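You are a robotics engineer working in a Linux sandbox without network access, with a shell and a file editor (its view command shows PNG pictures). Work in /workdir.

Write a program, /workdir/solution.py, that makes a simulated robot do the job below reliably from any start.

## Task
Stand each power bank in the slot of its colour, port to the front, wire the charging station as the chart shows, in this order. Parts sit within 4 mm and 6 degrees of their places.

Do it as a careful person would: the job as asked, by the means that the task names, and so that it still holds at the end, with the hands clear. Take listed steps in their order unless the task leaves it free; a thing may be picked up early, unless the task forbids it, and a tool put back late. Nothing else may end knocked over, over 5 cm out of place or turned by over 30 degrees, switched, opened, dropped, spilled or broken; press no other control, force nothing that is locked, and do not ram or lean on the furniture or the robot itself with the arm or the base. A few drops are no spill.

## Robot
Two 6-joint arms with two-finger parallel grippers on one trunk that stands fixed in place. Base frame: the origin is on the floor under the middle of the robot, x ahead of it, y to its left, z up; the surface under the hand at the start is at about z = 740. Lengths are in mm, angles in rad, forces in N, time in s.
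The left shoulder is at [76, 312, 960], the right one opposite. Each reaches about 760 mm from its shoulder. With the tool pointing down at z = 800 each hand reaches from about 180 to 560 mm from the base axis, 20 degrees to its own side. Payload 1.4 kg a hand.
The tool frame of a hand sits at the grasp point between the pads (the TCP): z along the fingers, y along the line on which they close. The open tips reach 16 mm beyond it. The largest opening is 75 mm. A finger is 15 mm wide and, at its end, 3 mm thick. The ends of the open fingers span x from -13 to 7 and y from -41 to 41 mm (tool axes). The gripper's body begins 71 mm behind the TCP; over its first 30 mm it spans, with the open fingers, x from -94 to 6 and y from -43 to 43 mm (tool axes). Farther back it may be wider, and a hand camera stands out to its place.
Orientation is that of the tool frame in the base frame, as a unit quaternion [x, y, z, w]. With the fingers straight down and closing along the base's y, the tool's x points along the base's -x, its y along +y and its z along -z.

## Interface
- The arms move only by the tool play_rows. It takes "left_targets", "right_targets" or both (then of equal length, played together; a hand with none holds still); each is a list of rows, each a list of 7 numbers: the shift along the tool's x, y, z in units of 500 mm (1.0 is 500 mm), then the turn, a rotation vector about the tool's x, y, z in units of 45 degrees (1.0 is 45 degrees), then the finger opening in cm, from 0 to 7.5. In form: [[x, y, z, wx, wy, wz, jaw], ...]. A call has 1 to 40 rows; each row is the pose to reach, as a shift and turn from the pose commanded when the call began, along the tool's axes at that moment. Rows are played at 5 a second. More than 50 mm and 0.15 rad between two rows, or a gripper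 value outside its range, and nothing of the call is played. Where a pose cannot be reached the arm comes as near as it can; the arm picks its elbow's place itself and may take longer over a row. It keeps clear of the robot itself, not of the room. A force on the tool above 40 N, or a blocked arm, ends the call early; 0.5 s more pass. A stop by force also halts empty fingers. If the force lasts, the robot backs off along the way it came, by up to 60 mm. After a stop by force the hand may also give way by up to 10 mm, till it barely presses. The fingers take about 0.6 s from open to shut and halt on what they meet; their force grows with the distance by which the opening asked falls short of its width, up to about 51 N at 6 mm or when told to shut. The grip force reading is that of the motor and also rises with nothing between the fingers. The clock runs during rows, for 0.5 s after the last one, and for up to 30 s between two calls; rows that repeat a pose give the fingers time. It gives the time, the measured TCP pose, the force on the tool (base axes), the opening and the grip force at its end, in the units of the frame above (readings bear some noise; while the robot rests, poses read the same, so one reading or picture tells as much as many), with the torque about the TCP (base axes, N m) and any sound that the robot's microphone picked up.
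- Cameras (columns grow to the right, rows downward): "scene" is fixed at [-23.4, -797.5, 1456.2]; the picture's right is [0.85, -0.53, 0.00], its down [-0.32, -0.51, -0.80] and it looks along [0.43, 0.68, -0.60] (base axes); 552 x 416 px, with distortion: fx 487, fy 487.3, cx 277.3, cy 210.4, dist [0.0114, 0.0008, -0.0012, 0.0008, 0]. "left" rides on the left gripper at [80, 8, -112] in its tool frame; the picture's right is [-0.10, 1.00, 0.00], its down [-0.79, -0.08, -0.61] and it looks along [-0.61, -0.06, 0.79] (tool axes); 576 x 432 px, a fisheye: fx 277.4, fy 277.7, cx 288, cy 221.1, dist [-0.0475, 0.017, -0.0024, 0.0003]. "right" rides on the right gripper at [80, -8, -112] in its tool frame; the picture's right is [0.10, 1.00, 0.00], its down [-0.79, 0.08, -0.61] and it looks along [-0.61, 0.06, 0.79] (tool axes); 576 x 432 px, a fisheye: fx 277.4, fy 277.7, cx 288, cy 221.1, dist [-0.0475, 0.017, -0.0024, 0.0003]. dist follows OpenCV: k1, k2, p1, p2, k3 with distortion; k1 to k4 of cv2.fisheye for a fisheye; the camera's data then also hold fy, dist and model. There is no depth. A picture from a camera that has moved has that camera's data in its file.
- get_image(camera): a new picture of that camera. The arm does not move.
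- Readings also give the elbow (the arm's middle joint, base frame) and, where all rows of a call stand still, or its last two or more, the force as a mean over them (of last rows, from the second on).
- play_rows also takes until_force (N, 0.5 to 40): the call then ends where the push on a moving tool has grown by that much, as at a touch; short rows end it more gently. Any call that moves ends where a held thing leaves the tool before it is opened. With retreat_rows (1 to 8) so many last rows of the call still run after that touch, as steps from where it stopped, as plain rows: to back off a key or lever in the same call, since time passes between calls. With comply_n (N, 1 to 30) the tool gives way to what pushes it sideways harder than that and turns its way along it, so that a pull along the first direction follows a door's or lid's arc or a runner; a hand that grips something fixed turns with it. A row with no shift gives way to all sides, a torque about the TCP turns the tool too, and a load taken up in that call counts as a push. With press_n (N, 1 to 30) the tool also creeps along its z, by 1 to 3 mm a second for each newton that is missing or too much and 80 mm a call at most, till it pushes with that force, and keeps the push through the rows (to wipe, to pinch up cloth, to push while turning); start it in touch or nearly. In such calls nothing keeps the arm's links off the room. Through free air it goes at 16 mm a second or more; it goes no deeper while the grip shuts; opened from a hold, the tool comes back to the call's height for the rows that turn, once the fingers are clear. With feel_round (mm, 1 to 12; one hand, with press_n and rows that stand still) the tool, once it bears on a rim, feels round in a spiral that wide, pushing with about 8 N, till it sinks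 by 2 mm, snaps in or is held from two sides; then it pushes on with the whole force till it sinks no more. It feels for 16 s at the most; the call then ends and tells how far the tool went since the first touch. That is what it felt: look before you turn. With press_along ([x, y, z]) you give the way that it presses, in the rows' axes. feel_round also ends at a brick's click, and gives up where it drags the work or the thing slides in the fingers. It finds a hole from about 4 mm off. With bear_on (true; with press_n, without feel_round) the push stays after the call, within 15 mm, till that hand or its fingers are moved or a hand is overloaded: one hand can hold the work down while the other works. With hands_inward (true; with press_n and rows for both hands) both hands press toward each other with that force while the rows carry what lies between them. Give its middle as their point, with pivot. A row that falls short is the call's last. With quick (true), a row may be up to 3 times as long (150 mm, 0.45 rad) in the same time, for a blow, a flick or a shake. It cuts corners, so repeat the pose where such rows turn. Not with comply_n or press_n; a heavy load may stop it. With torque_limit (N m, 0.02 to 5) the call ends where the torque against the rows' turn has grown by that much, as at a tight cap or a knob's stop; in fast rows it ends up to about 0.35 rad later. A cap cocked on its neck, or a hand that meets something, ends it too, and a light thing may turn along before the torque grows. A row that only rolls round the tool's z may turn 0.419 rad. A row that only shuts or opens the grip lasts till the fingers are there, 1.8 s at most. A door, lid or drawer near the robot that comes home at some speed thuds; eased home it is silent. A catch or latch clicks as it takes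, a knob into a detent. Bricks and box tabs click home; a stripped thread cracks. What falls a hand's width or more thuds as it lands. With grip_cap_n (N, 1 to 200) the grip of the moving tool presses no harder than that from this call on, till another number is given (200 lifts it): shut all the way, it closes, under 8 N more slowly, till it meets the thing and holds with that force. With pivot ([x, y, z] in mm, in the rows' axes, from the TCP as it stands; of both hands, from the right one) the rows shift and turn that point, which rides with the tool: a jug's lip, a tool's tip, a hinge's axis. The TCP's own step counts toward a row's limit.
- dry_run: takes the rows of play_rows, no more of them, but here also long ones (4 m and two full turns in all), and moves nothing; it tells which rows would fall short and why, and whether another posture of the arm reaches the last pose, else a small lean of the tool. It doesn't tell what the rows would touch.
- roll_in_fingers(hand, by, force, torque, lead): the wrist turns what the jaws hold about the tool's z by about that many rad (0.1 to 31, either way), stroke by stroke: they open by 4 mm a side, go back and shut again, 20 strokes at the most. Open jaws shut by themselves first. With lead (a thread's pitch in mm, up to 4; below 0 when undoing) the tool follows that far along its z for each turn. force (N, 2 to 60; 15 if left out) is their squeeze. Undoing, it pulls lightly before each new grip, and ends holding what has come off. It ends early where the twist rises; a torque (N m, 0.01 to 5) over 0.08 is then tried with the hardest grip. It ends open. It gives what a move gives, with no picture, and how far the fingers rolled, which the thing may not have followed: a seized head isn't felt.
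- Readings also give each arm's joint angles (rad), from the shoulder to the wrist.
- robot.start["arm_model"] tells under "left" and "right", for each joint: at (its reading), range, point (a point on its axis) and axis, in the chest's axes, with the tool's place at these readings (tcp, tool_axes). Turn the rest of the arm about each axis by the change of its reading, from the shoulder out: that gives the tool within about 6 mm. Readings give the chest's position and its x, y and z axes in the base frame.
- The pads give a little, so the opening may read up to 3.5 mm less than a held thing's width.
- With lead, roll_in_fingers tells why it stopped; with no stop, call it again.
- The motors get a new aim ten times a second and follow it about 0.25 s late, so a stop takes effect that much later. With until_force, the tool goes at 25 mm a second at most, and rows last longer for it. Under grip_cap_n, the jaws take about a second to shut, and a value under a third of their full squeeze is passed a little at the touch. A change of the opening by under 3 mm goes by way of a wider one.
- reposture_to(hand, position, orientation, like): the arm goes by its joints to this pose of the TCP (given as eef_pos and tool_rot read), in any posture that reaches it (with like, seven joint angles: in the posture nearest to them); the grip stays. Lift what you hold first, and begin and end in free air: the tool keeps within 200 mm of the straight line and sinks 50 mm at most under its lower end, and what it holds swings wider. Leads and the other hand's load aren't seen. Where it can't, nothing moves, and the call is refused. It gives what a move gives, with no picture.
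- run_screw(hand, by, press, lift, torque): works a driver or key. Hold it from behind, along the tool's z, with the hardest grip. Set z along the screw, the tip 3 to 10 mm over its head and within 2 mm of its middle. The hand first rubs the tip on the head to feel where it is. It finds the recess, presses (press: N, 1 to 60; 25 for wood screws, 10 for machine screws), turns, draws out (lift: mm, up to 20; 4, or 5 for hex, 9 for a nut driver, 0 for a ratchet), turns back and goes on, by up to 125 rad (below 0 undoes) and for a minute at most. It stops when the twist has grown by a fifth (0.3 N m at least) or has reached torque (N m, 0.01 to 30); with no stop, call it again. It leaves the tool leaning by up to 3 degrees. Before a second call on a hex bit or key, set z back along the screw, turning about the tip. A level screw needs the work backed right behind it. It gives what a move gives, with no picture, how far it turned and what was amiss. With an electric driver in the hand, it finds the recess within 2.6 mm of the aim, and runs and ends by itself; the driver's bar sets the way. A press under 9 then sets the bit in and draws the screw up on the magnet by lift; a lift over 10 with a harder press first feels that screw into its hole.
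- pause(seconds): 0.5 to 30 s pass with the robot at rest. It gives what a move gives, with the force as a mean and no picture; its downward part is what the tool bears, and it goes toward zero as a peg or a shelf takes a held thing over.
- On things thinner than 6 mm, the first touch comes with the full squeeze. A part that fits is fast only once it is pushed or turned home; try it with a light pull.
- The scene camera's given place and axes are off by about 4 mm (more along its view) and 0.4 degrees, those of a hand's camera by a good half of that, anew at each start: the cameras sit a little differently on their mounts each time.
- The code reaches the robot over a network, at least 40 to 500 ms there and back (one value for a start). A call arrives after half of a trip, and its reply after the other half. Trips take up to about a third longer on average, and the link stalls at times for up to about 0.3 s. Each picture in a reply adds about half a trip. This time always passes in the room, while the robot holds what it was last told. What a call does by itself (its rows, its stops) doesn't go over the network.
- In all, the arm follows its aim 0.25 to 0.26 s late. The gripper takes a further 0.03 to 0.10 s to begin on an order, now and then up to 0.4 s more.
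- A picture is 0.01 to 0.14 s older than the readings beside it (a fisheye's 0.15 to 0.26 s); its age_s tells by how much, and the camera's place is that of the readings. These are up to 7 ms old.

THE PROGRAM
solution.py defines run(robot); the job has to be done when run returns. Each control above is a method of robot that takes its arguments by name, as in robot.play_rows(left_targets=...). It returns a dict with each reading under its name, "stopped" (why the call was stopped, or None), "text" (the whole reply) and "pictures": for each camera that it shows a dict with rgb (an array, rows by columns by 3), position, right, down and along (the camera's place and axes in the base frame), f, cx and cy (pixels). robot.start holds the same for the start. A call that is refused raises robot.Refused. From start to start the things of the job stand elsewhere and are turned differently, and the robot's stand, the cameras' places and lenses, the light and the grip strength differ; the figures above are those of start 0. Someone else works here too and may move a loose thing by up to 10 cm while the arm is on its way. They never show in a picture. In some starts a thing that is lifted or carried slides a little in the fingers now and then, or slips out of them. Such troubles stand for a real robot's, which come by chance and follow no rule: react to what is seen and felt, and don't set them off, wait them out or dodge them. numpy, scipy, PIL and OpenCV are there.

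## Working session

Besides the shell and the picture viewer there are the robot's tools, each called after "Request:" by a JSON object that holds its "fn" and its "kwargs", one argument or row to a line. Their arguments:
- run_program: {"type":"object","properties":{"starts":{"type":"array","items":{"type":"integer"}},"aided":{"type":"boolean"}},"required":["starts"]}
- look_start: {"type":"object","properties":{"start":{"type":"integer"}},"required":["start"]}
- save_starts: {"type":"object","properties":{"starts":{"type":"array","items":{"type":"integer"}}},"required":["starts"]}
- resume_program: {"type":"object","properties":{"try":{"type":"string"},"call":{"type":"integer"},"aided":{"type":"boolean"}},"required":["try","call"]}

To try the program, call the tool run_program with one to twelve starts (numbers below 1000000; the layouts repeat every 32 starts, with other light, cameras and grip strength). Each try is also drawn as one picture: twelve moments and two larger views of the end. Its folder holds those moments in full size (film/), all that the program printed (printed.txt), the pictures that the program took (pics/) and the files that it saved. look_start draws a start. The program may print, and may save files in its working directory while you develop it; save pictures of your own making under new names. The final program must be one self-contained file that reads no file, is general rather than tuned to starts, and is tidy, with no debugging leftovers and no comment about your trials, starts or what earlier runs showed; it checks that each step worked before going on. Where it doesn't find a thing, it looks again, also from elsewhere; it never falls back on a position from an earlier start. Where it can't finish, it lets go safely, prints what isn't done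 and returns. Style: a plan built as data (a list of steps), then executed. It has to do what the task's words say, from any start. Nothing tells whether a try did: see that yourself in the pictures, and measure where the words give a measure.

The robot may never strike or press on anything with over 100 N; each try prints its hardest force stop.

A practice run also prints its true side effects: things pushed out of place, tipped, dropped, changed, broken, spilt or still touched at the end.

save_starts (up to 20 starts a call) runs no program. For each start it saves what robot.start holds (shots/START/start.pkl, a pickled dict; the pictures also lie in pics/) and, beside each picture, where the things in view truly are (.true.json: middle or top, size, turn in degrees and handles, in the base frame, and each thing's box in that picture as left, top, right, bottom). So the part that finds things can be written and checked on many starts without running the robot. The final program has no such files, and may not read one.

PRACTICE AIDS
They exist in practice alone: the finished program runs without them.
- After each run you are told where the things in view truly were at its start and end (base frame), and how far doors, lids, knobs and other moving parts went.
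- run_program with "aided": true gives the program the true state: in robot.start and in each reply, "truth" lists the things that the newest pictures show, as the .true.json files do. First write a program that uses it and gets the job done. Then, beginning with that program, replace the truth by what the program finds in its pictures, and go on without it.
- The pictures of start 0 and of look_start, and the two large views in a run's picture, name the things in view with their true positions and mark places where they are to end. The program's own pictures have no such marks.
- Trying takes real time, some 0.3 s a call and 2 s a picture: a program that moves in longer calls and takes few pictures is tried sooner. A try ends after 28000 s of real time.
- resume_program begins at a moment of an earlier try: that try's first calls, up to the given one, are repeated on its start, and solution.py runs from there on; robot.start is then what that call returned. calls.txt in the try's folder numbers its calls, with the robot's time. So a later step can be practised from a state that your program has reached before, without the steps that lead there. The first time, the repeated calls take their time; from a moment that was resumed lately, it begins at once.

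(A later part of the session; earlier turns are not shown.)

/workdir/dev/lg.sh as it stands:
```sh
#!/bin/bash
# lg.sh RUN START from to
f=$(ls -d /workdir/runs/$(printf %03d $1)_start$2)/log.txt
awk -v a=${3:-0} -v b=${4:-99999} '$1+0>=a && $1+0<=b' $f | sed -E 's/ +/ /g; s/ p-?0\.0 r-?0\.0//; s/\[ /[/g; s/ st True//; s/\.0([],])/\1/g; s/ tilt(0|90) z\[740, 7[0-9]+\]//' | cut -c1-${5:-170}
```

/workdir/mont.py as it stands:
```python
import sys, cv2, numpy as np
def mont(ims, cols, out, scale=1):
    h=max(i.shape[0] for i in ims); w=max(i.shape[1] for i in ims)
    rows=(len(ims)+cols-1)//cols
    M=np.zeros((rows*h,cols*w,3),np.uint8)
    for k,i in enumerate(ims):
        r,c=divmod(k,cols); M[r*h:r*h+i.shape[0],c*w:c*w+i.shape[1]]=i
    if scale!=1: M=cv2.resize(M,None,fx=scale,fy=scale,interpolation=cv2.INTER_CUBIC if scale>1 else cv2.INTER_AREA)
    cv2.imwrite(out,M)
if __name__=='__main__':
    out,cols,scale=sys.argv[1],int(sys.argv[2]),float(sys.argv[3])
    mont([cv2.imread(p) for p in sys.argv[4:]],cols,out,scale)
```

View /workdir/runs/017_start8/film.png

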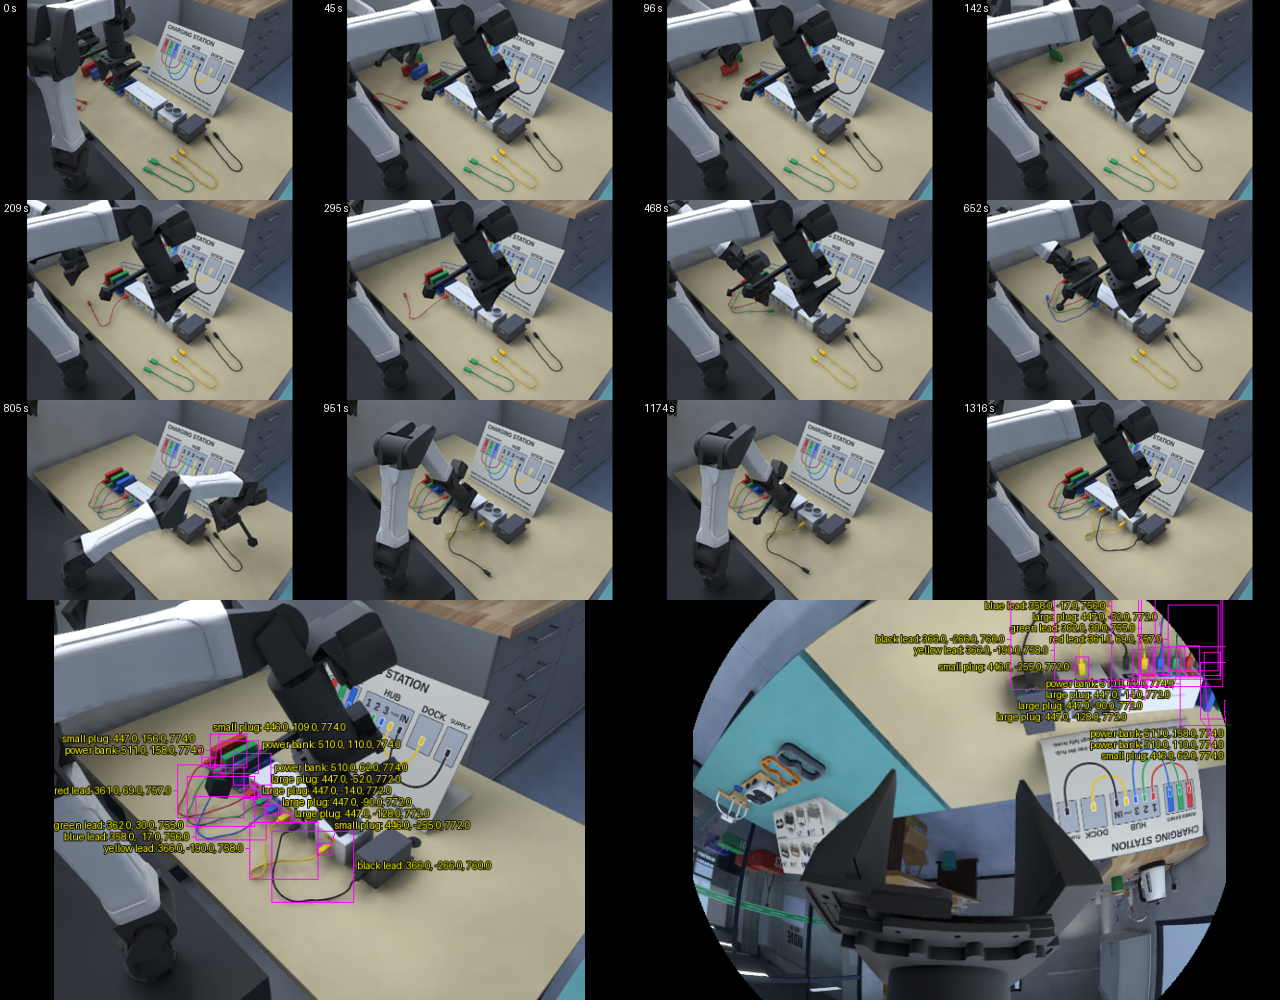

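```bash
cd /workdir; dev/lg.sh 17 8 | grep -v "stroke miss" | cut -c1-150
```

```text
 15 32 station [456.9 -84.2 740. ] h0.5 chart [189.4 -63.7 -0. ] h3.3 p-0.0 r0.0
 15 32 red bank [1.8 398.1 28. ] h7.5 314 
 15 32 green bank [99.8 502.3 28. ] h-84.6 414 
 15 32 blue bank [45.2 353. 11. ] h10.7 p0.0 r90.0 261 
 15 32 red large plug [-190.8 189.7 4.5] h-71.3 301 
 15 32 red small plug [-153.7 203. 4.5] h-70.9 282 
 15 32 green large plug [-145.1 -254.3 4.5] h100.6 446 
 15 32 green small plug [-183.9 -263.2 4.5] h103.7 452 
 15 32 blue large plug [220.1 197.1 4.5] h-66.4 413 
 15 32 blue small plug [257.9 212.1 4.5] h-65.5 436 
 15 32 yellow large plug [-43.2 -300. 4.5] h88.8 294 
 15 32 yellow small plug [-83. -300.3 4.5] h89.3 286 
 15 32 black round plug [116.5 -340. 5.5] h76.1 377 
 15 32 black round plug [78. -326.9 5.5] h-90.7 350 
 15 32 === stand blue bank
 17 38 look [48. 352.] left
 19 40 look [48. 352.] left
 19 40 found blue bank [31.8 342. 27.9] h10.6 277 turn -11 | true power [480, 248, 768] h11
 21 45 look [33. 341.] left
 21 45 look_for_port True [20.6 338.5 27.8] h10.6 | true power [480, 248, 768] h11
 23 48 see_again True [22.2 338.5 27.7] h10.7 fit 0.87/70 | true power [480, 248, 768] h11
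 23 48 close_on left blue bank [472.3 256.2 776. ] yaw12 lean-15 roll-0 open 46 cost 0.0
 25 52 shut 21.6
 26 54 holding 21.6 hold [0.8 0. -5.2] h-0.0 p14.6 r-0.0
 28 57 see_held False fit 0.58/25 change [0. 0. 0. 0. 0. 0.] open 21.6
 34 72 release blue bank [50.9 151.6 35.5] h-0.4 p-4.4 r0.1
 39 80 see_port blue bank True [0.79 0.71 -1.59] | true power [509, 62, 774] h0 tilt0 z[746, 802]
 39 80 === stand red bank
 41 83 look [3. 398.] left
 41 83 found red bank [2.2 396.3 27.9] h7.2 231 turn -7 | true power [461, 307, 768] h7
 43 87 look [2. 397.] left
 43 87 look_for_port True [1.3 397.3 27.9] h7.5 | true power [461, 307, 768] h7
 45 91 see_again True [2.4 398.1 27.8] h7.5 fit 0.84/68 | true power [461, 307, 768] h7
 45 91 close_on left red bank [450.4 315.1 776. ] yaw8 lean-15 roll-0 open 46 cost 0.0
 47 95 shut 21.6
 48 96 holding 21.6 hold [-0.6 0. -6.2] h0.0 p14.8 r0.0
 50 100 see_held True fit 0.90/42 change [0.9 -0.1 -0.7 -0.2 -0.7 0.5] open 21.6
 58 121 release red bank [51.1 246.9 34.6] h-0.3 p-4.2 r0.1
 63 128 see_port red bank True [0.75 0.49 -1.37] | true power [509, 158, 774] h0 tilt0 z[746, 802]
 63 128 === stand green bank
 65 134 look [100. 502.] left st False
 65 134 found green bank [97.3 501.5 27.9] h-84.8 229 turn 85 | true power [558, 411, 768] h95
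 67 139 look [97. 501.] left st False
 67 139 look_for_port True [96.9 499.4 27.9] h94.7 | true power [558, 411, 768] h95
 69 142 see_again True [97. 499.8 27.9] h94.7 fit 0.93/74 st False | true power [558, 411, 768] h95
 69 142 close_on left green bank [543. 418.3 776. ] yaw96 lean-15 roll-0 open 46 cost 0.0
 71 146 shut 21.6
 72 148 holding 21.6 hold [-2. 0. -7.8] h-0.0 p15.0 r0.0
 74 154 see_held True fit 0.70/34 change [-0.3 0.2 -0.5 -0.1 0.5 0.2] open 21.6
 77 161 release green bank [48.8 200.5 39.7] h-0.2 p-4.0 r0.1
 82 168 see_port green bank True [0.69 0.03 -1.51] | true power [509, 110, 774] h0 tilt0 z[746, 802]
 82 168 === connect red large plug hub 1
 84 172 look [-191. 190.] left
 84 172 found red large plug [-192.6 189.8 4.3] h-70.6 287 turn 71 | true large [267, 99, 744] h-70
 86 180 see_again True [-191.9 187.7 4.2] h-70.3 fit 0.99/58 | true large [267, 99, 744] h-70
 86 180 close_on left red large plug [259.3 102.6 742.8] yaw-69 lean-28 roll0 open 30 cost 0.2
 88 185 shut 14.7
 89 186 holding 14.7 hold [0.9 0. 0. ] h-0.0 p27.8 r0.0
 89 186 lose red small plug [-155. 203.]
 91 193 see_held True fit 0.81/12 change [1.5 -0. 0.3 0. 0.1 -0. ] open 14.7
 93 196 see_held True fit 0.81/12 change [0.1 -0. 0. 0. -0.2 0. ] open 14.7
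 94 198 TOUCH large hub 1 [0.08 0.07 -0.94]
 95 202 HEARD snap
 95 202 AFTER True [8.8 -0.58 -0.85]
 95 202 release red large plug [-12.2 75.3 30.9] h0.4 p-0.7 r-0.2
 98 206 === connect red small plug red bank
 100 209 look [-155. 203.] left
 100 209 found red small plug [-142.7 182.1 4.1] h72.6 285 turn -73 | true small [316, 91, 744] h73
 103 219 see_again True [-142. 198.1 4.1] h71.6 fit 0.55/25 st False | true small [316, 91, 744] h73
 105 221 see_again True [-142. 195.8 4.1] h70.7 fit 0.76/33 st False | true small [316, 91, 744] h73
 105 221 close_on right red small plug [309. 109.8 743.9] yaw72 lean-40 roll-0 open 27 cost 0.4
 109 234 TROUBLE in close_on : the fingers don't get round the red small plug
 109 234 recover
 109 234 === connect red small plug red bank
 112 244 look [-142. 196.] left
 112 244 found red small plug [-142.9 181.6 4.1] h72.5 233 turn -73 | true small [316, 91, 744] h73
 115 254 see_again True [-142. 198.4 4.1] h71.1 fit 0.52/23 st False | true small [316, 91, 744] h73
 117 256 see_again True [-144.9 185.8 8.5] h-107.7 p2.1 r1.4 fit 0.53/23 st False | true small [316, 91, 744] h73
 120 269 see_again True [-142.5 180.2 4.1] h-107.8 fit 0.79/35 | true small [316, 91, 744] h73
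 120 269 close_on left red small plug [309.4 96. 743.3] yaw-107 lean-33 roll-0 open 27 cost 0.0
 122 274 shut 11.7
 123 275 holding 11.7 hold [1. 0. -0.5] h-0.0 p33.2 r0.0
 123 275 rest red small plug [-126. 250. 4.5] h-120.0 [325. 166.1 744.8] yaw-119 lean-33 roll-0
 125 281 release red small plug [-125.4 249.8 3.3] h-120.1 p0.1 r0.1
 130 291 look [-125. 250.] left
 130 291 found red small plug [-125.7 249.6 4.1] h71.8 228 turn -72 | true small [334, 158, 744] h72
 133 301 see_again True [-125. 265.2 4.1] h71.1 fit 0.52/25 st False | true small [334, 158, 744] h72
 136 311 see_again True [-125.7 250.7 4.1] h72.4 fit 0.46/21 | true small [334, 158, 744] h72
 136 311 close_on left red small plug [324.5 164.9 742.8] yaw73 lean-28 roll-0 open 27 cost 0.2
 138 316 shut 11.7
 138 316 TROUBLE in close_on : out of the left arm's reach
 138 316 recover
 139 317 shut 11.7
 139 317 rest red small plug [-82. 250. 4.5] h-0.0 [367.4 165.9 745.1] yaw1 lean-28 roll-0
 141 324 release red small plug [-80.9 249.1 4.2] h-0.0 p-0.1 r-0.1
 144 328 === connect red small plug red bank
 146 331 look [-81. 249.] left
 146 331 found red small plug [-81. 249.6 4.1] h47.9 229 turn -48 | true small [378, 158, 744] h48
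 148 335 see_again True [-80.7 250.1 4.1] h48.2 fit 0.96/44 | true small [378, 158, 744] h48
 148 335 close_on left red small plug [369.1 165.2 743.3] yaw49 lean-33 roll-0 open 27 cost 0.0
 150 340 shut 11.9
 151 341 holding 11.9 hold [0.6 0. -0.7] h0.0 p32.9 r-0.0
 153 345 see_held False fit 0.29/6 change [0. 0. 0. 0. 0. 0.] open 11.9
 156 350 TOUCH small red bank [0.03 0.29 -3.12]
 157 354 HEARD snap
 157 354 AFTER True [6.37 -1.09 0.16]
 157 354 release red small plug [-11.9 247.4 34.3] h-0.1 p-0.1 r-0.2
 160 357 === connect green small plug green bank
 163 365 look [-183. -263.] right
 163 365 found green small plug [-184.6 -265.3 3.9] h103.6 234 turn -104 | true small [275, -357, 744] h104
 166 378 see_again True [-185.7 -264. 4. ] h103.8 fit 0.95/52 | true small [275, -357, 744] h104
 166 378 close_on right green small plug [271.5 -351.7 743.3] yaw75 lean-33 roll-0 open 38 cost 3.0
 168 382 shut 11.9
 169 384 holding 11.9 hold [0.2 0. -1.1] h-0.0 p33.2 r0.0
 169 384 lose green large plug [-132. -44.]
 171 392 see_held False fit 0.21/4 change [0. 0. 0. 0. 0. 0.] open 11.9
 174 398 TOUCH small green bank [-4.33 1.73 -2.14]
 175 400 HEARD snap
 175 400 AFTER True [1.43 0.73 -1.22]
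 175 400 release green small plug [-16.9 200.6 33. ] h0.4 p-0.1 r-0.3
 178 404 === connect green large plug hub 2
 180 409 look [-132. -44.] right
 180 409 found green large plug [-150.8 -7.3 4.2] h-85.6 279 turn 86 | true large [309, -97, 744] h-87
 183 418 see_again True [-150.8 -8.4 4.3] h-87.0 fit 0.99/58 | true large [309, -97, 744] h-87
 183 418 close_on left green large plug [303.2 -93.8 743.3] yaw-86 lean-33 roll-0 open 30 cost 0.0
 185 423 shut 14.7
 186 425 holding 14.7 hold [-2.1 0. 0.7] h-0.0 p33.2 r0.0
 186 425 rest green large plug [-104. 30. 4.5] h-0.0 [351.6 -55.7 745.3] yaw1 lean-33 roll-0
 188 432 release green large plug [-105.2 30.6 4.8] h0.0 p-0.3 r0.6
 193 439 look [-105. 31.] left
 193 439 found green large plug [-101.1 30.4 4.3] h-49.1 231 turn 49 | true large [358, -60, 744] h-49
 195 443 see_again True [-100.9 29.6 4.3] h-49.3 fit 0.99/57 | true large [358, -60, 744] h-49
 195 443 close_on left green large plug [352. -55.4 743.3] yaw-48 lean-33 roll0 open 30 cost 0.0
 197 448 shut 14.7
 198 450 holding 14.7 hold [-2.1 0. 1.5] h0.0 p33.4 r0.0
 198 450 rest green large plug [-38. 8. 4.5] h0.0 [418.4 -76.8 744.6] yaw1 lean-33 roll0
 200 455 release green large plug [-39.7 8.3 3.8] h0.1 p0.3 r0.6
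 205 464 look [-40. 9.] left
 205 464 found green large plug [-35. 9.8 4.2] h-36.4 230 turn 36 | true large [425, -80, 744] h-36
 207 468 see_again True [-34.9 9.8 4.2] h-36.1 fit 0.99/57 | true large [425, -80, 744] h-36
 207 468 close_on left green large plug [418.3 -74.8 743.3] yaw-35 lean-33 roll-0 open 30 cost 0.0
 209 473 shut 14.7
 210 475 holding 14.7 hold [-1.9 0. 1.4] h-0.0 p33.8 r-0.0
 212 478 see_held True fit 0.90/15 change [2.6 -0. 0.6 0. 0.5 0. ] open 14.7
 214 481 see_held True fit 0.85/18 change [-0.4 -0. -0.1 0. -1.4 0. ] open 14.7
 215 484 TOUCH large hub 2 [-1.39 -1.77 -0.53]
 216 486 HEARD snap
 216 486 AFTER True [7.16 -0.89 -0.32]
 216 486 release green large plug [-13.8 37.1 31.4] h0.1 p-0.7 r0.0
 219 490 === connect blue large plug hub 3
 221 494 look [220. 197.] left st False
 221 494 found blue large plug [210.8 199.6 4.2] h-65.4 224 turn 65 | true large [678, 109, 744] h-68
 223 498 see_again True [214.8 206.4 4.2] h-67.6 fit 0.55/34 st False | true large [678, 109, 744] h-68
 225 501 see_again True [212.6 203.5 4.2] h-66.0 fit 0.41/25 st False | true large [678, 109, 744] h-68
 225 501 close_on left blue large plug [663.4 122.7 743.9] yaw-50 lean-40 roll-0 open 34 cost 1.8
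 227 505 shut 0.0
 229 509 TROUBLE in close_on : the fingers didn't shut on the blue large plug
 229 509 recover
 229 509 === connect blue large plug hub 3
 231 512 look [213. 204.] left st False
 233 515 look [234. 204.] left
 235 519 look [213. 203.] left st False
 235 519 found blue large plug [242. 203.6 4.2] h-50.6 324 turn 51 | true large [703, 115, 744] h-54
 237 523 see_again True [241.8 206.8 4.2] h-53.6 fit 0.25/13 st False | true large [703, 115, 744] h-54
 239 526 see_again True [240.8 207.2 4.2] h-54.6 fit 0.28/15 st False | true large [703, 115, 744] h-54
 239 526 close_on left blue large plug [691.3 126.7 746.4] yaw-54 lean-45 roll7 open 30 cost 2.4
 242 534 shut 14.7
 243 536 holding 14.7 hold [-4.5 0. -1.2] h-0.0 p45.9 r0.0
 243 536 lay
 245 551 lose blue small plug [-130. 245.]
 247 556 see_held True fit 0.83/27 change [-0.6 -0.2 -0.4 -0. 0.4 0. ] open 14.7
 249 559 see_held True fit 0.84/28 change [-0.1 -0.1 -0.2 -0. 0.2 0. ] open 14.7
 250 562 TOUCH large hub 3 [-8.87 -2.37 1.67]
 250 562 AFTER False [-8.87 -2.37 1.67]
 253 566 see_held True fit 0.83/27 change [0. -0. -0.2 -0. 1. 0. ] open 14.7
 253 566 TROUBLE in push_in : the blue large plug has slid in the fingers
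 253 566 recover
 254 567 shut 14.7
 254 567 rest blue large plug [-82. 52. 4.5] h-0.0 [373.9 -33.1 749.7] yaw1 lean-47 roll0
 254 567 lose blue small plug [-130. 245.]
 256 572 release blue large plug [-77.9 53.9 8.7] h0.4 p-1.1 r-0.1
 259 576 === connect blue large plug hub 3
 261 580 look [-78. 54.] left
 261 580 found blue large plug [-73.3 58.8 4.3] h-10.4 231 turn 10 | true large [382, -30, 752] h-11 tilt89 z[745, 759]
 263 583 see_again True [-74.2 59.5 9.7] h166.2 p-0.6 r2.3 fit 0.40/24 | true large [382, -30, 752] h-11 tilt89 z[745, 759]
 265 586 see_again True [-74.9 59.7 9.7] h168.8 p-0.8 r2.3 fit 0.81/38 | true large [382, -30, 752] h-11 tilt89 z[745, 759]
 265 586 close_on left blue large plug [379.1 -25.8 748.6] yaw-10 lean-32 roll-2 open 30 cost 0.0
 267 590 shut 16.1
 268 592 holding 16.1 hold [-0.5 0. 2.4] h180.0 p-33.2 r-0.0
 268 592 rest blue large plug [-148. 8. 4.9] h45.0 [304.5 -79.5 743.3] yaw-134 lean-33 roll-0
 268 592 lose blue small plug [-130. 245.]
 270 601 release blue large plug [-150.4 9.3 6.1] h45.0 p0.4 r0.5
 276 618 look [-150. 9.] right
 276 618 found blue large plug [-152.7 7. 4.3] h-79.2 235 turn 79 | true large [307, -84, 746] h-77 tilt83 z[739, 753]
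 279 629 see_again True [-152.5 3.5 4.3] h-77.3 fit 0.92/46 | true large [307, -84, 746] h-77 tilt83 z[739, 753]
 279 629 close_on left blue large plug [301.1 -81.9 743.3] yaw-76 lean-33 roll-0 open 30 cost 0.0
 281 633 shut 14.7
 282 635 holding 14.7 hold [-0.5 0. 0. ] h0.0 p32.9 r-0.0
 282 635 lose blue small plug [-130. 244.]
 284 639 see_held True fit 1.00/18 change [2.9 -0. 0.7 0. 6.4 -0. ] open 14.7
 286 642 see_held True fit 0.99/18 change [0.2 -0. 0.4 0. -1.9 -0. ] open 14.7
 287 645 TOUCH large hub 3 [3.09 -1.25 -0.99]
 288 648 HEARD snap
 288 648 AFTER True [11.96 -1.09 -1. ]
 288 648 release blue large plug [-9. -1.3 30.6] h0.6 p-1.0 r-0.7
 291 652 === connect blue small plug blue bank
 293 656 look [-130. 244.] left
 293 656 found blue small plug [-127.3 224.5 4.3] h58.5 281 turn -58 | true small [331, 133, 744] h60
 295 661 see_again True [-126.9 226. 4.4] h59.5 fit 0.97/46 | true small [331, 133, 744] h60
 295 661 close_on left blue small plug [323.3 139. 743.3] yaw60 lean-33 roll0 open 27 cost 0.0
 297 666 shut 11.9
 298 667 holding 11.7 hold [0.9 0. -0.6] h-0.0 p32.9 r-0.0
 300 671 see_held False fit 0.40/8 change [0. 0. 0. 0. 0. 0.] open 11.7
 303 677 TOUCH small blue bank [0.91 -0.19 -1.01]
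 304 680 HEARD snap
 304 680 AFTER True [6.9 -0.55 1.27]
 304 680 release blue small plug [-11.4 152.1 35.3] h0.1 p-0.4 r-0.2
 307 684 === connect yellow large plug hub DOCK
 310 692 look [-43. -300.] right
 310 692 found yellow large plug [-42.6 -300.5 4.4] h88.8 236 turn -89 | true large [417, -391, 744] h89
 312 696 see_again True [-43.8 -298.8 4.4] h88.6 fit 0.97/53 | true large [417, -391, 744] h89
 312 696 close_on right yellow large plug [414.2 -384.7 743.3] yaw74 lean-33 roll0 open 34 cost 1.5
 314 701 shut 14.7
 315 703 holding 14.7 hold [1.6 0. -1.8] h0.0 p32.9 r0.0
 315 703 lose yellow small plug [-84. -283.]
 317 711 see_held True fit 0.82/11 change [0.8 -0. 0.2 -0. 0. 0. ] open 14.7
 319 713 see_held True fit 0.82/11 change [0.1 -0. 0.1 0. -0.5 -0. ] open 14.7
 320 716 TOUCH large hub DOCK [-0.24 -0.36 -4.83]
 322 723 HEARD snap
 322 723 AFTER True [11.49 0.92 -0.88]
 322 723 release yellow large plug [-9.5 -36.9 30.7] h-0.4 p-1.3 r-0.1
 325 727 === connect yellow small plug dock
 327 731 look [-83. -283.] right
 327 731 found yellow small plug [-112.7 -198. 6.4] h-76.4 p0.0 r90.0 277 turn 76 | true small [346, -287, 746] h-104
 329 736 see_again True [-112.4 -198.7 6.4] h-74.7 p0.0 r90.0 fit 0.97/42 | true small [346, -287, 746] h-104
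 329 736 close_on right yellow small plug [343.7 -283.7 743.3] yaw-74 lean-33 roll-0 open 23 cost 0.0
 331 740 shut 7.9
 332 742 holding 7.9 hold [3.3 0. 0.3] h0.0 p33.2 r90.0
 332 742 rest yellow small plug [-82. -168. 16.5] h0.0 p0.0 r140.0 [371.3 -252. 755.3] yaw1 lean-33 roll50
 334 752 release yellow small plug [-81.1 -169.3 15.3] h-0.1 p-0.5 r139.8
 339 760 look [-81. -169.] right
 339 760 found yellow small plug [-71.7 -156.2 4.4] h-43.5 253 turn 43 | true small [387, -246, 744] h-44
 341 765 see_again True [-70.8 -156.7 4.4] h-43.2 fit 0.94/42 | true small [387, -246, 744] h-44
 341 765 close_on right yellow small plug [384.4 -241.3 743.3] yaw-42 lean-33 roll-0 open 27 cost 0.0
 343 769 shut 11.9
 344 771 holding 11.9 hold [1.7 0. -1.3] h-0.0 p33.1 r0.0
 346 774 see_held False fit 0.82/7 change [0. 0. 0. 0. 0. 0.] open 11.9
 348 777 see_held False fit 0.82/7 change [0. 0. 0. 0. 0. 0.] open 11.7
 349 780 TOUCH small dock [-1.32 0.23 -1.31]
 350 783 AFTER False [1.89 -0.56 -1.2 ]
 351 786 TOUCH small dock [-0.84 -0.36 -0.7 ]
 352 789 HEARD snap
 352 789 AFTER True [5.35 1.22 -0.69]
 352 789 release yellow small plug [-13.7 -163.9 31.3] h0.3 p-0.1 r0.1
 355 793 === connect black round plug hub IN
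 357 799 look [116. -340.] right st False
 357 799 found black round plug [112.2 -340.4 5.4] h71.0 233 turn -71 | no truth
 359 805 see_again True [113.5 -341.2 5.4] h71.3 fit 0.96/41 st False | no truth
 359 805 close_on right black round plug [571.7 -424.8 742.8] yaw72 lean-28 roll-0 open 25 cost 0.2
 361 810 shut 9.9
 361 810 TROUBLE in close_on : out of the right arm's reach
 361 810 recover
 362 811 shut 9.9
 362 811 rest black round plug [-104. -256. 6.4] h0.0 [352.8 -341.8 742.8] yaw1 lean-28 roll-0
 362 811 lose black round plug [78. -327.]
 364 822 release black round plug [-105. -256.6 7.3] h-0.4 p0.2 r0.0
 367 826 === connect black round plug hub IN
 369 829 look [-105. -257.] right
 369 829 found black round plug [-99.4 -243.6 5.3] h58.0 237 turn -58 | no truth
 369 829 found black round plug [24.1 -307.6 5.3] h31.7 321 turn -32 | no truth
 371 834 see_again True [-98.7 -240.3 5.3] h58.7 fit 0.97/40 | no truth
 371 834 close_on right black round plug [358. -326.9 743.3] yaw60 lean-33 roll0 open 25 cost 0.0
 373 838 shut 9.9
 374 840 holding 9.9 hold [2. 0. -0.3] h0.0 p33.1 r0.0
 374 840 lay
 376 854 lose black round plug [-130. -321.]
 378 859 see_held False fit 0.00/0 change [0. 0. 0. 0. 0. 0.] open 9.9
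 380 862 see_held False fit 0.00/0 change [0. 0. 0. 0. 0. 0.] open 9.9
 381 864 TOUCH round hub IN [3.34 -0.43 -1.61]
 384 873 STOPPED stopped in row 9 (right hand): the arm was blocked; the commanded pose is now the measured one
 386 875 AFTER False [3.88 -1.19 3.54]
 387 878 TOUCH round hub IN [2.92 -0.07 0.29]
 389 884 STOPPED stopped in row 10 (right hand): the arm was blocked; the commanded pose is now the measured one
 392 887 STOPPED stopped in row 9 (right hand): the arm was blocked; the commanded pose is now the measured one
 394 889 AFTER False [3.59 -1.81 6.18]
 395 892 TOUCH round hub IN [3.53 -0.32 -0.96]
 397 897 STOPPED stopped in row 10 (right hand): the arm was blocked; the commanded pose is now the measured one
 400 901 STOPPED stopped in row 9 (right hand): the arm was blocked; the commanded pose is now the measured one
 402 903 AFTER False [3.89 -1.12 3.64]
 403 906 TOUCH round hub IN [3.38 0.74 0.19]
 405 911 STOPPED stopped in row 10 (right hand): the arm was blocked; the commanded pose is now the measured one
 408 915 STOPPED stopped in row 9 (right hand): the arm was blocked; the commanded pose is now the measured one
 410 917 AFTER False [3.72 -0.61 6.41]
 411 920 TOUCH round hub IN [3.49 0.64 -0.51]
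 413 925 STOPPED stopped in row 9 (right hand): the arm was blocked; the commanded pose is now the measured one
 416 929 STOPPED stopped in row 9 (right hand): the arm was blocked; the commanded pose is now the measured one
 418 930 AFTER False [3.76 -0.42 6.01]
 419 933 TOUCH round hub IN [3.4 -0.44 0.13]
 421 939 STOPPED stopped in row 10 (right hand): the arm was blocked; the commanded pose is now the measured one
 424 943 STOPPED stopped in row 9 (right hand): the arm was blocked; the commanded pose is now the measured one
 426 944 AFTER False [3.82 -1.47 6.46]
 427 948 TOUCH round hub IN [3.6 -0.84 1.55]
 429 953 STOPPED stopped in row 10 (right hand): the arm was blocked; the commanded pose is now the measured one
 432 957 STOPPED stopped in row 9 (right hand): the arm was blocked; the commanded pose is now the measured one
 434 958 AFTER False [3.71 -1.91 8.27]
 435 961 TOUCH round hub IN [3.51 -0.25 1.25]
 437 967 STOPPED stopped in row 10 (right hand): the arm was blocked; the commanded pose is now the measured one
 440 971 STOPPED stopped in row 9 (right hand): the arm was blocked; the commanded pose is now the measured one
 442 972 AFTER False [3.88 -1.43 7.57]
 445 976 see_held False fit 0.00/0 change [0. 0. 0. 0. 0. 0.] open 9.9
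 447 979 see_held False fit 0.00/0 change [0. 0. 0. 0. 0. 0.] open 9.9
 448 982 TOUCH round hub IN [3.19 -0.14 -0.64]
 449 985 AFTER False [2.37 -0.18 -0.88]
 450 988 TOUCH round hub IN [3.31 -0.55 0.08]
 452 994 STOPPED stopped in row 10 (right hand): the arm was blocked; the commanded pose is now the measured one
 455 997 STOPPED stopped in row 9 (right hand): the arm was blocked; the commanded pose is now the measured one
 457 999 AFTER False [4.01 -1.66 5.34]
 458 1002 TOUCH round hub IN [3.31 0.73 -0.63]
 460 1007 STOPPED stopped in row 9 (right hand): the arm was blocked; the commanded pose is now the measured one
 463 1011 STOPPED stopped in row 9 (right hand): the arm was blocked; the commanded pose is now the measured one
 465 1012 AFTER False [3.79 -0.72 5.8 ]
 466 1016 TOUCH round hub IN [3.58 0.16 -0.37]
 468 1021 STOPPED stopped in row 10 (right hand): the arm was blocked; the commanded pose is now the measured one
 471 1025 STOPPED stopped in row 9 (right hand): the arm was blocked; the commanded pose is now the measured one
 473 1026 AFTER False [3.68 -1.08 6.28]
 474 1029 TOUCH round hub IN [3.07 -0.9 1.02]
 476 1035 STOPPED stopped in row 10 (right hand): the arm was blocked; the commanded pose is now the measured one
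 479 1039 STOPPED stopped in row 9 (right hand): the arm was blocked; the commanded pose is now the measured one
 481 1040 AFTER False [3.86 -1.86 7.99]
 482 1043 TOUCH round hub IN [3.36 0.74 -0.1 ]
 485 1053 STOPPED stopped in row 9 (right hand): the arm was blocked; the commanded pose is now the measured one
 487 1054 AFTER False [3.86 0.07 6.59]
 488 1057 TOUCH round hub IN [3.55 0.69 0.91]
 490 1063 STOPPED stopped in row 10 (right hand): the arm was blocked; the commanded pose is now the measured one
 493 1066 STOPPED stopped in row 9 (right hand): the arm was blocked; the commanded pose is now the measured one
 495 1068 AFTER False [3.81 -0.44 6.71]
 496 1071 TOUCH round hub IN [3.58 -1.35 1.85]
 498 1076 STOPPED stopped in row 10 (right hand): the arm was blocked; the commanded pose is now the measured one
 501 1080 STOPPED stopped in row 9 (right hand): the arm was blocked; the commanded pose is now the measured one
 503 1082 AFTER False [3.94 -2.22 7.91]
 506 1086 see_held False fit 0.00/0 change [0. 0. 0. 0. 0. 0.] open 9.9
 508 1088 see_held False fit 0.00/0 change [0. 0. 0. 0. 0. 0.] open 9.9
 509 1091 TOUCH round hub IN [3.52 -1.01 -1.68]
 511 1097 STOPPED stopped in row 9 (right hand): the arm was blocked; the commanded pose is now the measured one
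 514 1100 STOPPED stopped in row 9 (right hand): the arm was blocked; the commanded pose is now the measured one
 516 1102 AFTER False [3.72 -1.31 2.93]
 517 1105 TOUCH round hub IN [3.49 0.48 -0.47]
 519 1110 STOPPED stopped in row 10 (right hand): the arm was blocked; the commanded pose is now the measured one
 522 1114 STOPPED stopped in row 9 (right hand): the arm was blocked; the commanded pose is now the measured one
 524 1116 AFTER False [3.7 -0.83 5.29]
 525 1119 TOUCH round hub IN [3.52 -0.87 -0.06]
 527 1124 STOPPED stopped in row 10 (right hand): the arm was blocked; the commanded pose is now the measured one
 530 1128 STOPPED stopped in row 9 (right hand): the arm was blocked; the commanded pose is now the measured one
 532 1130 AFTER False [3.63 -1.82 6.12]
 533 1133 TOUCH round hub IN [3.42 -0.98 -0.03]
 535 1138 STOPPED stopped in row 10 (right hand): the arm was blocked; the commanded pose is now the measured one
 538 1142 STOPPED stopped in row 9 (right hand): the arm was blocked; the commanded pose is now the measured one
 540 1144 AFTER False [3.73 -1.79 6.24]
 541 1146 TOUCH round hub IN [3.59 0.27 0.78]
 543 1152 STOPPED stopped in row 9 (right hand): the arm was blocked; the commanded pose is now the measured one
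 546 1156 STOPPED stopped in row 9 (right hand): the arm was blocked; the commanded pose is now the measured one
 548 1157 AFTER False [3.84 -0.62 8.03]
 549 1160 TOUCH round hub IN [3.16 1.8 0.23]
 551 1166 STOPPED stopped in row 9 (right hand): the arm was blocked; the commanded pose is now the measured one
 554 1170 STOPPED stopped in row 9 (right hand): the arm was blocked; the commanded pose is now the measured one
 556 1171 AFTER False [3.93 0.2 6.45]
 557 1174 TOUCH round hub IN [3.49 0.71 -0.41]
 559 1180 STOPPED stopped in row 9 (right hand): the arm was blocked; the commanded pose is now the measured one
 562 1183 STOPPED stopped in row 9 (right hand): the arm was blocked; the commanded pose is now the measured one
 564 1185 AFTER False [3.71 -0.74 6.05]
 565 1188 TOUCH round hub IN [3.37 -0.23 -0.52]
 567 1193 STOPPED stopped in row 10 (right hand): the arm was blocked; the commanded pose is now the measured one
 570 1197 STOPPED stopped in row 9 (right hand): the arm was blocked; the commanded pose is now the measured one
 572 1199 AFTER False [3.77 -1.24 5.38]
 574 1203 TROUBLE in push_in : the black round plug doesn't find its port
 574 1203 recover
 575 1204 shut 9.9
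 575 1204 rest black round plug [-104. -36. 5.5] h0.0 [348.3 -121.9 744.9] yaw1 lean-33 roll0
 575 1204 lose black round plug [-125. -280.]
 577 1208 release black round plug [-104.2 -35.6 5.3] h-0.0 p0.1 r-0.1
 580 1212 === connect black round plug hub IN
 582 1216 look [-104. -36.] right
 582 1216 found black round plug [-110.5 -33. 5.2] h30.6 232 turn -31 | no truth
 584 1219 see_again True [-109.7 -31.8 5.2] h30.7 fit 0.99/42 | no truth
 584 1219 close_on right black round plug [343.6 -118.3 743.3] yaw32 lean-33 roll-0 open 25 cost 0.0
 586 1224 shut 9.9
 587 1226 holding 9.9 hold [2.1 0. -0.3] h0.0 p33.0 r-0.0
 587 1226 lose black round plug [-125. -280.]
 589 1231 see_held False fit 0.00/0 change [0. 0. 0. 0. 0. 0.] open 9.9
 591 1234 see_held False fit 0.00/0 change [0. 0. 0. 0. 0. 0.] open 9.9
 592 1236 TOUCH round hub IN [1.88 0.18 -2.83]
 594 1243 HEARD snap
 594 1243 AFTER True [9.68 0.37 -2.28]
 594 1243 release black round plug [-12.3 -75.6 29.4] h0.0 p-0.7 r0.6
 597 1247 === connect black round plug supply
 599 1251 look [-125. -280.] right
 599 1251 found black round plug [-140.6 -279.9 5.2] h-71.9 273 turn 72 | no truth
 601 1255 see_again True [-140.1 -281.8 5.2] h-72.3 fit 1.00/43 | no truth
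 601 1255 close_on right black round plug [317.3 -367.2 743.3] yaw-71 lean-33 roll0 open 25 cost 0.0
 603 1259 shut 9.7
 604 1261 holding 9.7 hold [2. 0. -0.6] h-0.0 p33.1 r-0.0
 607 1272 see_held False fit 0.00/0 change [0. 0. 0. 0. 0. 0.] open 9.7
 610 1278 TOUCH round supply [0.79 -0.01 -1.69]
 612 1283 STOPPED stopped in row 9 (right hand): the arm was blocked; the commanded pose is now the measured one
 612 1283 HEARD snap
 614 1285 AFTER True [9.69 0.15 -1.43]
 614 1285 release black round plug [-12.3 -261.9 30.1] h0.2 p-1.1 r-0.2
 620 1297 look [-20. 200.] left
 620 1297 see_seated red bank False fit 0.37/22 [0.3 -1.2 -0. -0. -0. 0.4] | true small [447, 156, 774] h1 tilt92 z[768, 779]
 620 1297 see_seated green bank False fit 0.31/19 [0.2 -0.7 0.1 -0. 0. 0.1] | true small [446, 109, 774] h1 tilt90 z[769, 779]
 620 1297 see_seated blue bank False fit 0.50/30 [-0. -0.2 0. -0. -0. -0.1] | true small [446, 62, 774] h0 tilt91 z[769, 779]
 622 1300 look [-20. 20.] left
 622 1300 see_seated hub 1 True fit 0.91/51 [0.3 0.3 -0.1 -0.1 0. -0.3] | true large [447, -14, 772] h0 tilt90 z[767, 777]
 622 1300 see_seated hub 2 True fit 0.89/49 [0.5 0. -0.1 -0.1 0. -0.3] | true large [447, -52, 772] h0 tilt90 z[767, 777]
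 622 1300 see_seated hub 3 True fit 0.93/53 [0.4 -0.1 -0. 0. 0.1 -0.1] | true large [447, -90, 772] h0 tilt90 z[767, 777]
 622 1300 see_seated hub DOCK True fit 0.91/51 [0.1 -0.3 0.1 -0. 0.1 -0.1] | true large [447, -128, 772] h0 tilt90 z[767, 777]
 622 1300 see_seated hub IN False fit 0.73/34 [-3.5 -1. 0.4 0. 0.3 0.2] | true large [447, -128, 772] h0 tilt90 z[767, 777]
 625 1309 look [-20. -200.] right
 625 1309 see_seated dock True fit 0.86/48 [-0.5 0.4 -0. 0.1 0. 0.2] | true small [446, -255, 772] h0 tilt91 z[767, 777]
 625 1309 see_seated supply True fit 0.84/43 [-0. -0.1 0. -0. -0.1 -0. ] | no truth
 627 1316 cpu 30
```

```bash
cd /workdir && cat dev/pv.py | head -40; python3 dev/pv.py 17_8 3 1 - 103 105 133 136 223 225
```

```text
# pv.py RUNDIR-prefix out cols zoom x0 y0 x1 y1 n n n...   (n = picture index in rec.pkl by call number)
import sys,glob,pickle,cv2,numpy as np
sys.path.insert(0,'/workdir')
from mont import mont
def rdir(a):
    a=str(a).split('_'); return glob.glob(f'/workdir/runs/{int(a[0]):03d}_start'+(a[1] if len(a)>1 else '*'))[0]
def recs(a):
    f=open(rdir(a)+'/rec.pkl','rb'); out=[]
    while True:
        try: out.append(pickle.load(f))
        except Exception: return out
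def dec(r):
    if isinstance(r,dict) and r.get('pictures'):
        r=dict(r); r['pictures']={c:{**p,'rgb':cv2.imdecode(p['rgb'],1)} for c,p in r['pictures'].items()}
    return r
if __name__=='__main__':
    R=recs(sys.argv[1]); cols=int(sys.argv[2]); k=float(sys.argv[3]); x0,y0,x1,y1=map(int,sys.argv[4].split(',')) if ',' in sys.argv[4] else (0,0,576,432); ims=[]
    idx=[]
    for a in sys.argv[5:]:
        if '-' in a: lo,hi=map(int,a.split('-')); idx+=[i for i in range(lo,min(hi+1,len(R))) if R[i][0]=='get_image']
        else: idx.append(int(a))
    for i in idx:
        for c,p in dec(R[i][2])['pictures'].items():
            im=p['rgb'][...,::-1]; im=im[y0:y1,x0:x1]; im=cv2.resize(im if c=='scene' else im[::-1,::-1],None,fx=k,fy=k,interpolation=cv2.INTER_CUBIC if k>=1 else cv2.INTER_AREA)
            cv2.putText(im,f'{i} {c[0]}',(2,15),0,.5,(0,255,255)); ims.append(im)
    mont(ims,cols,'/workdir/v/a.png')
```

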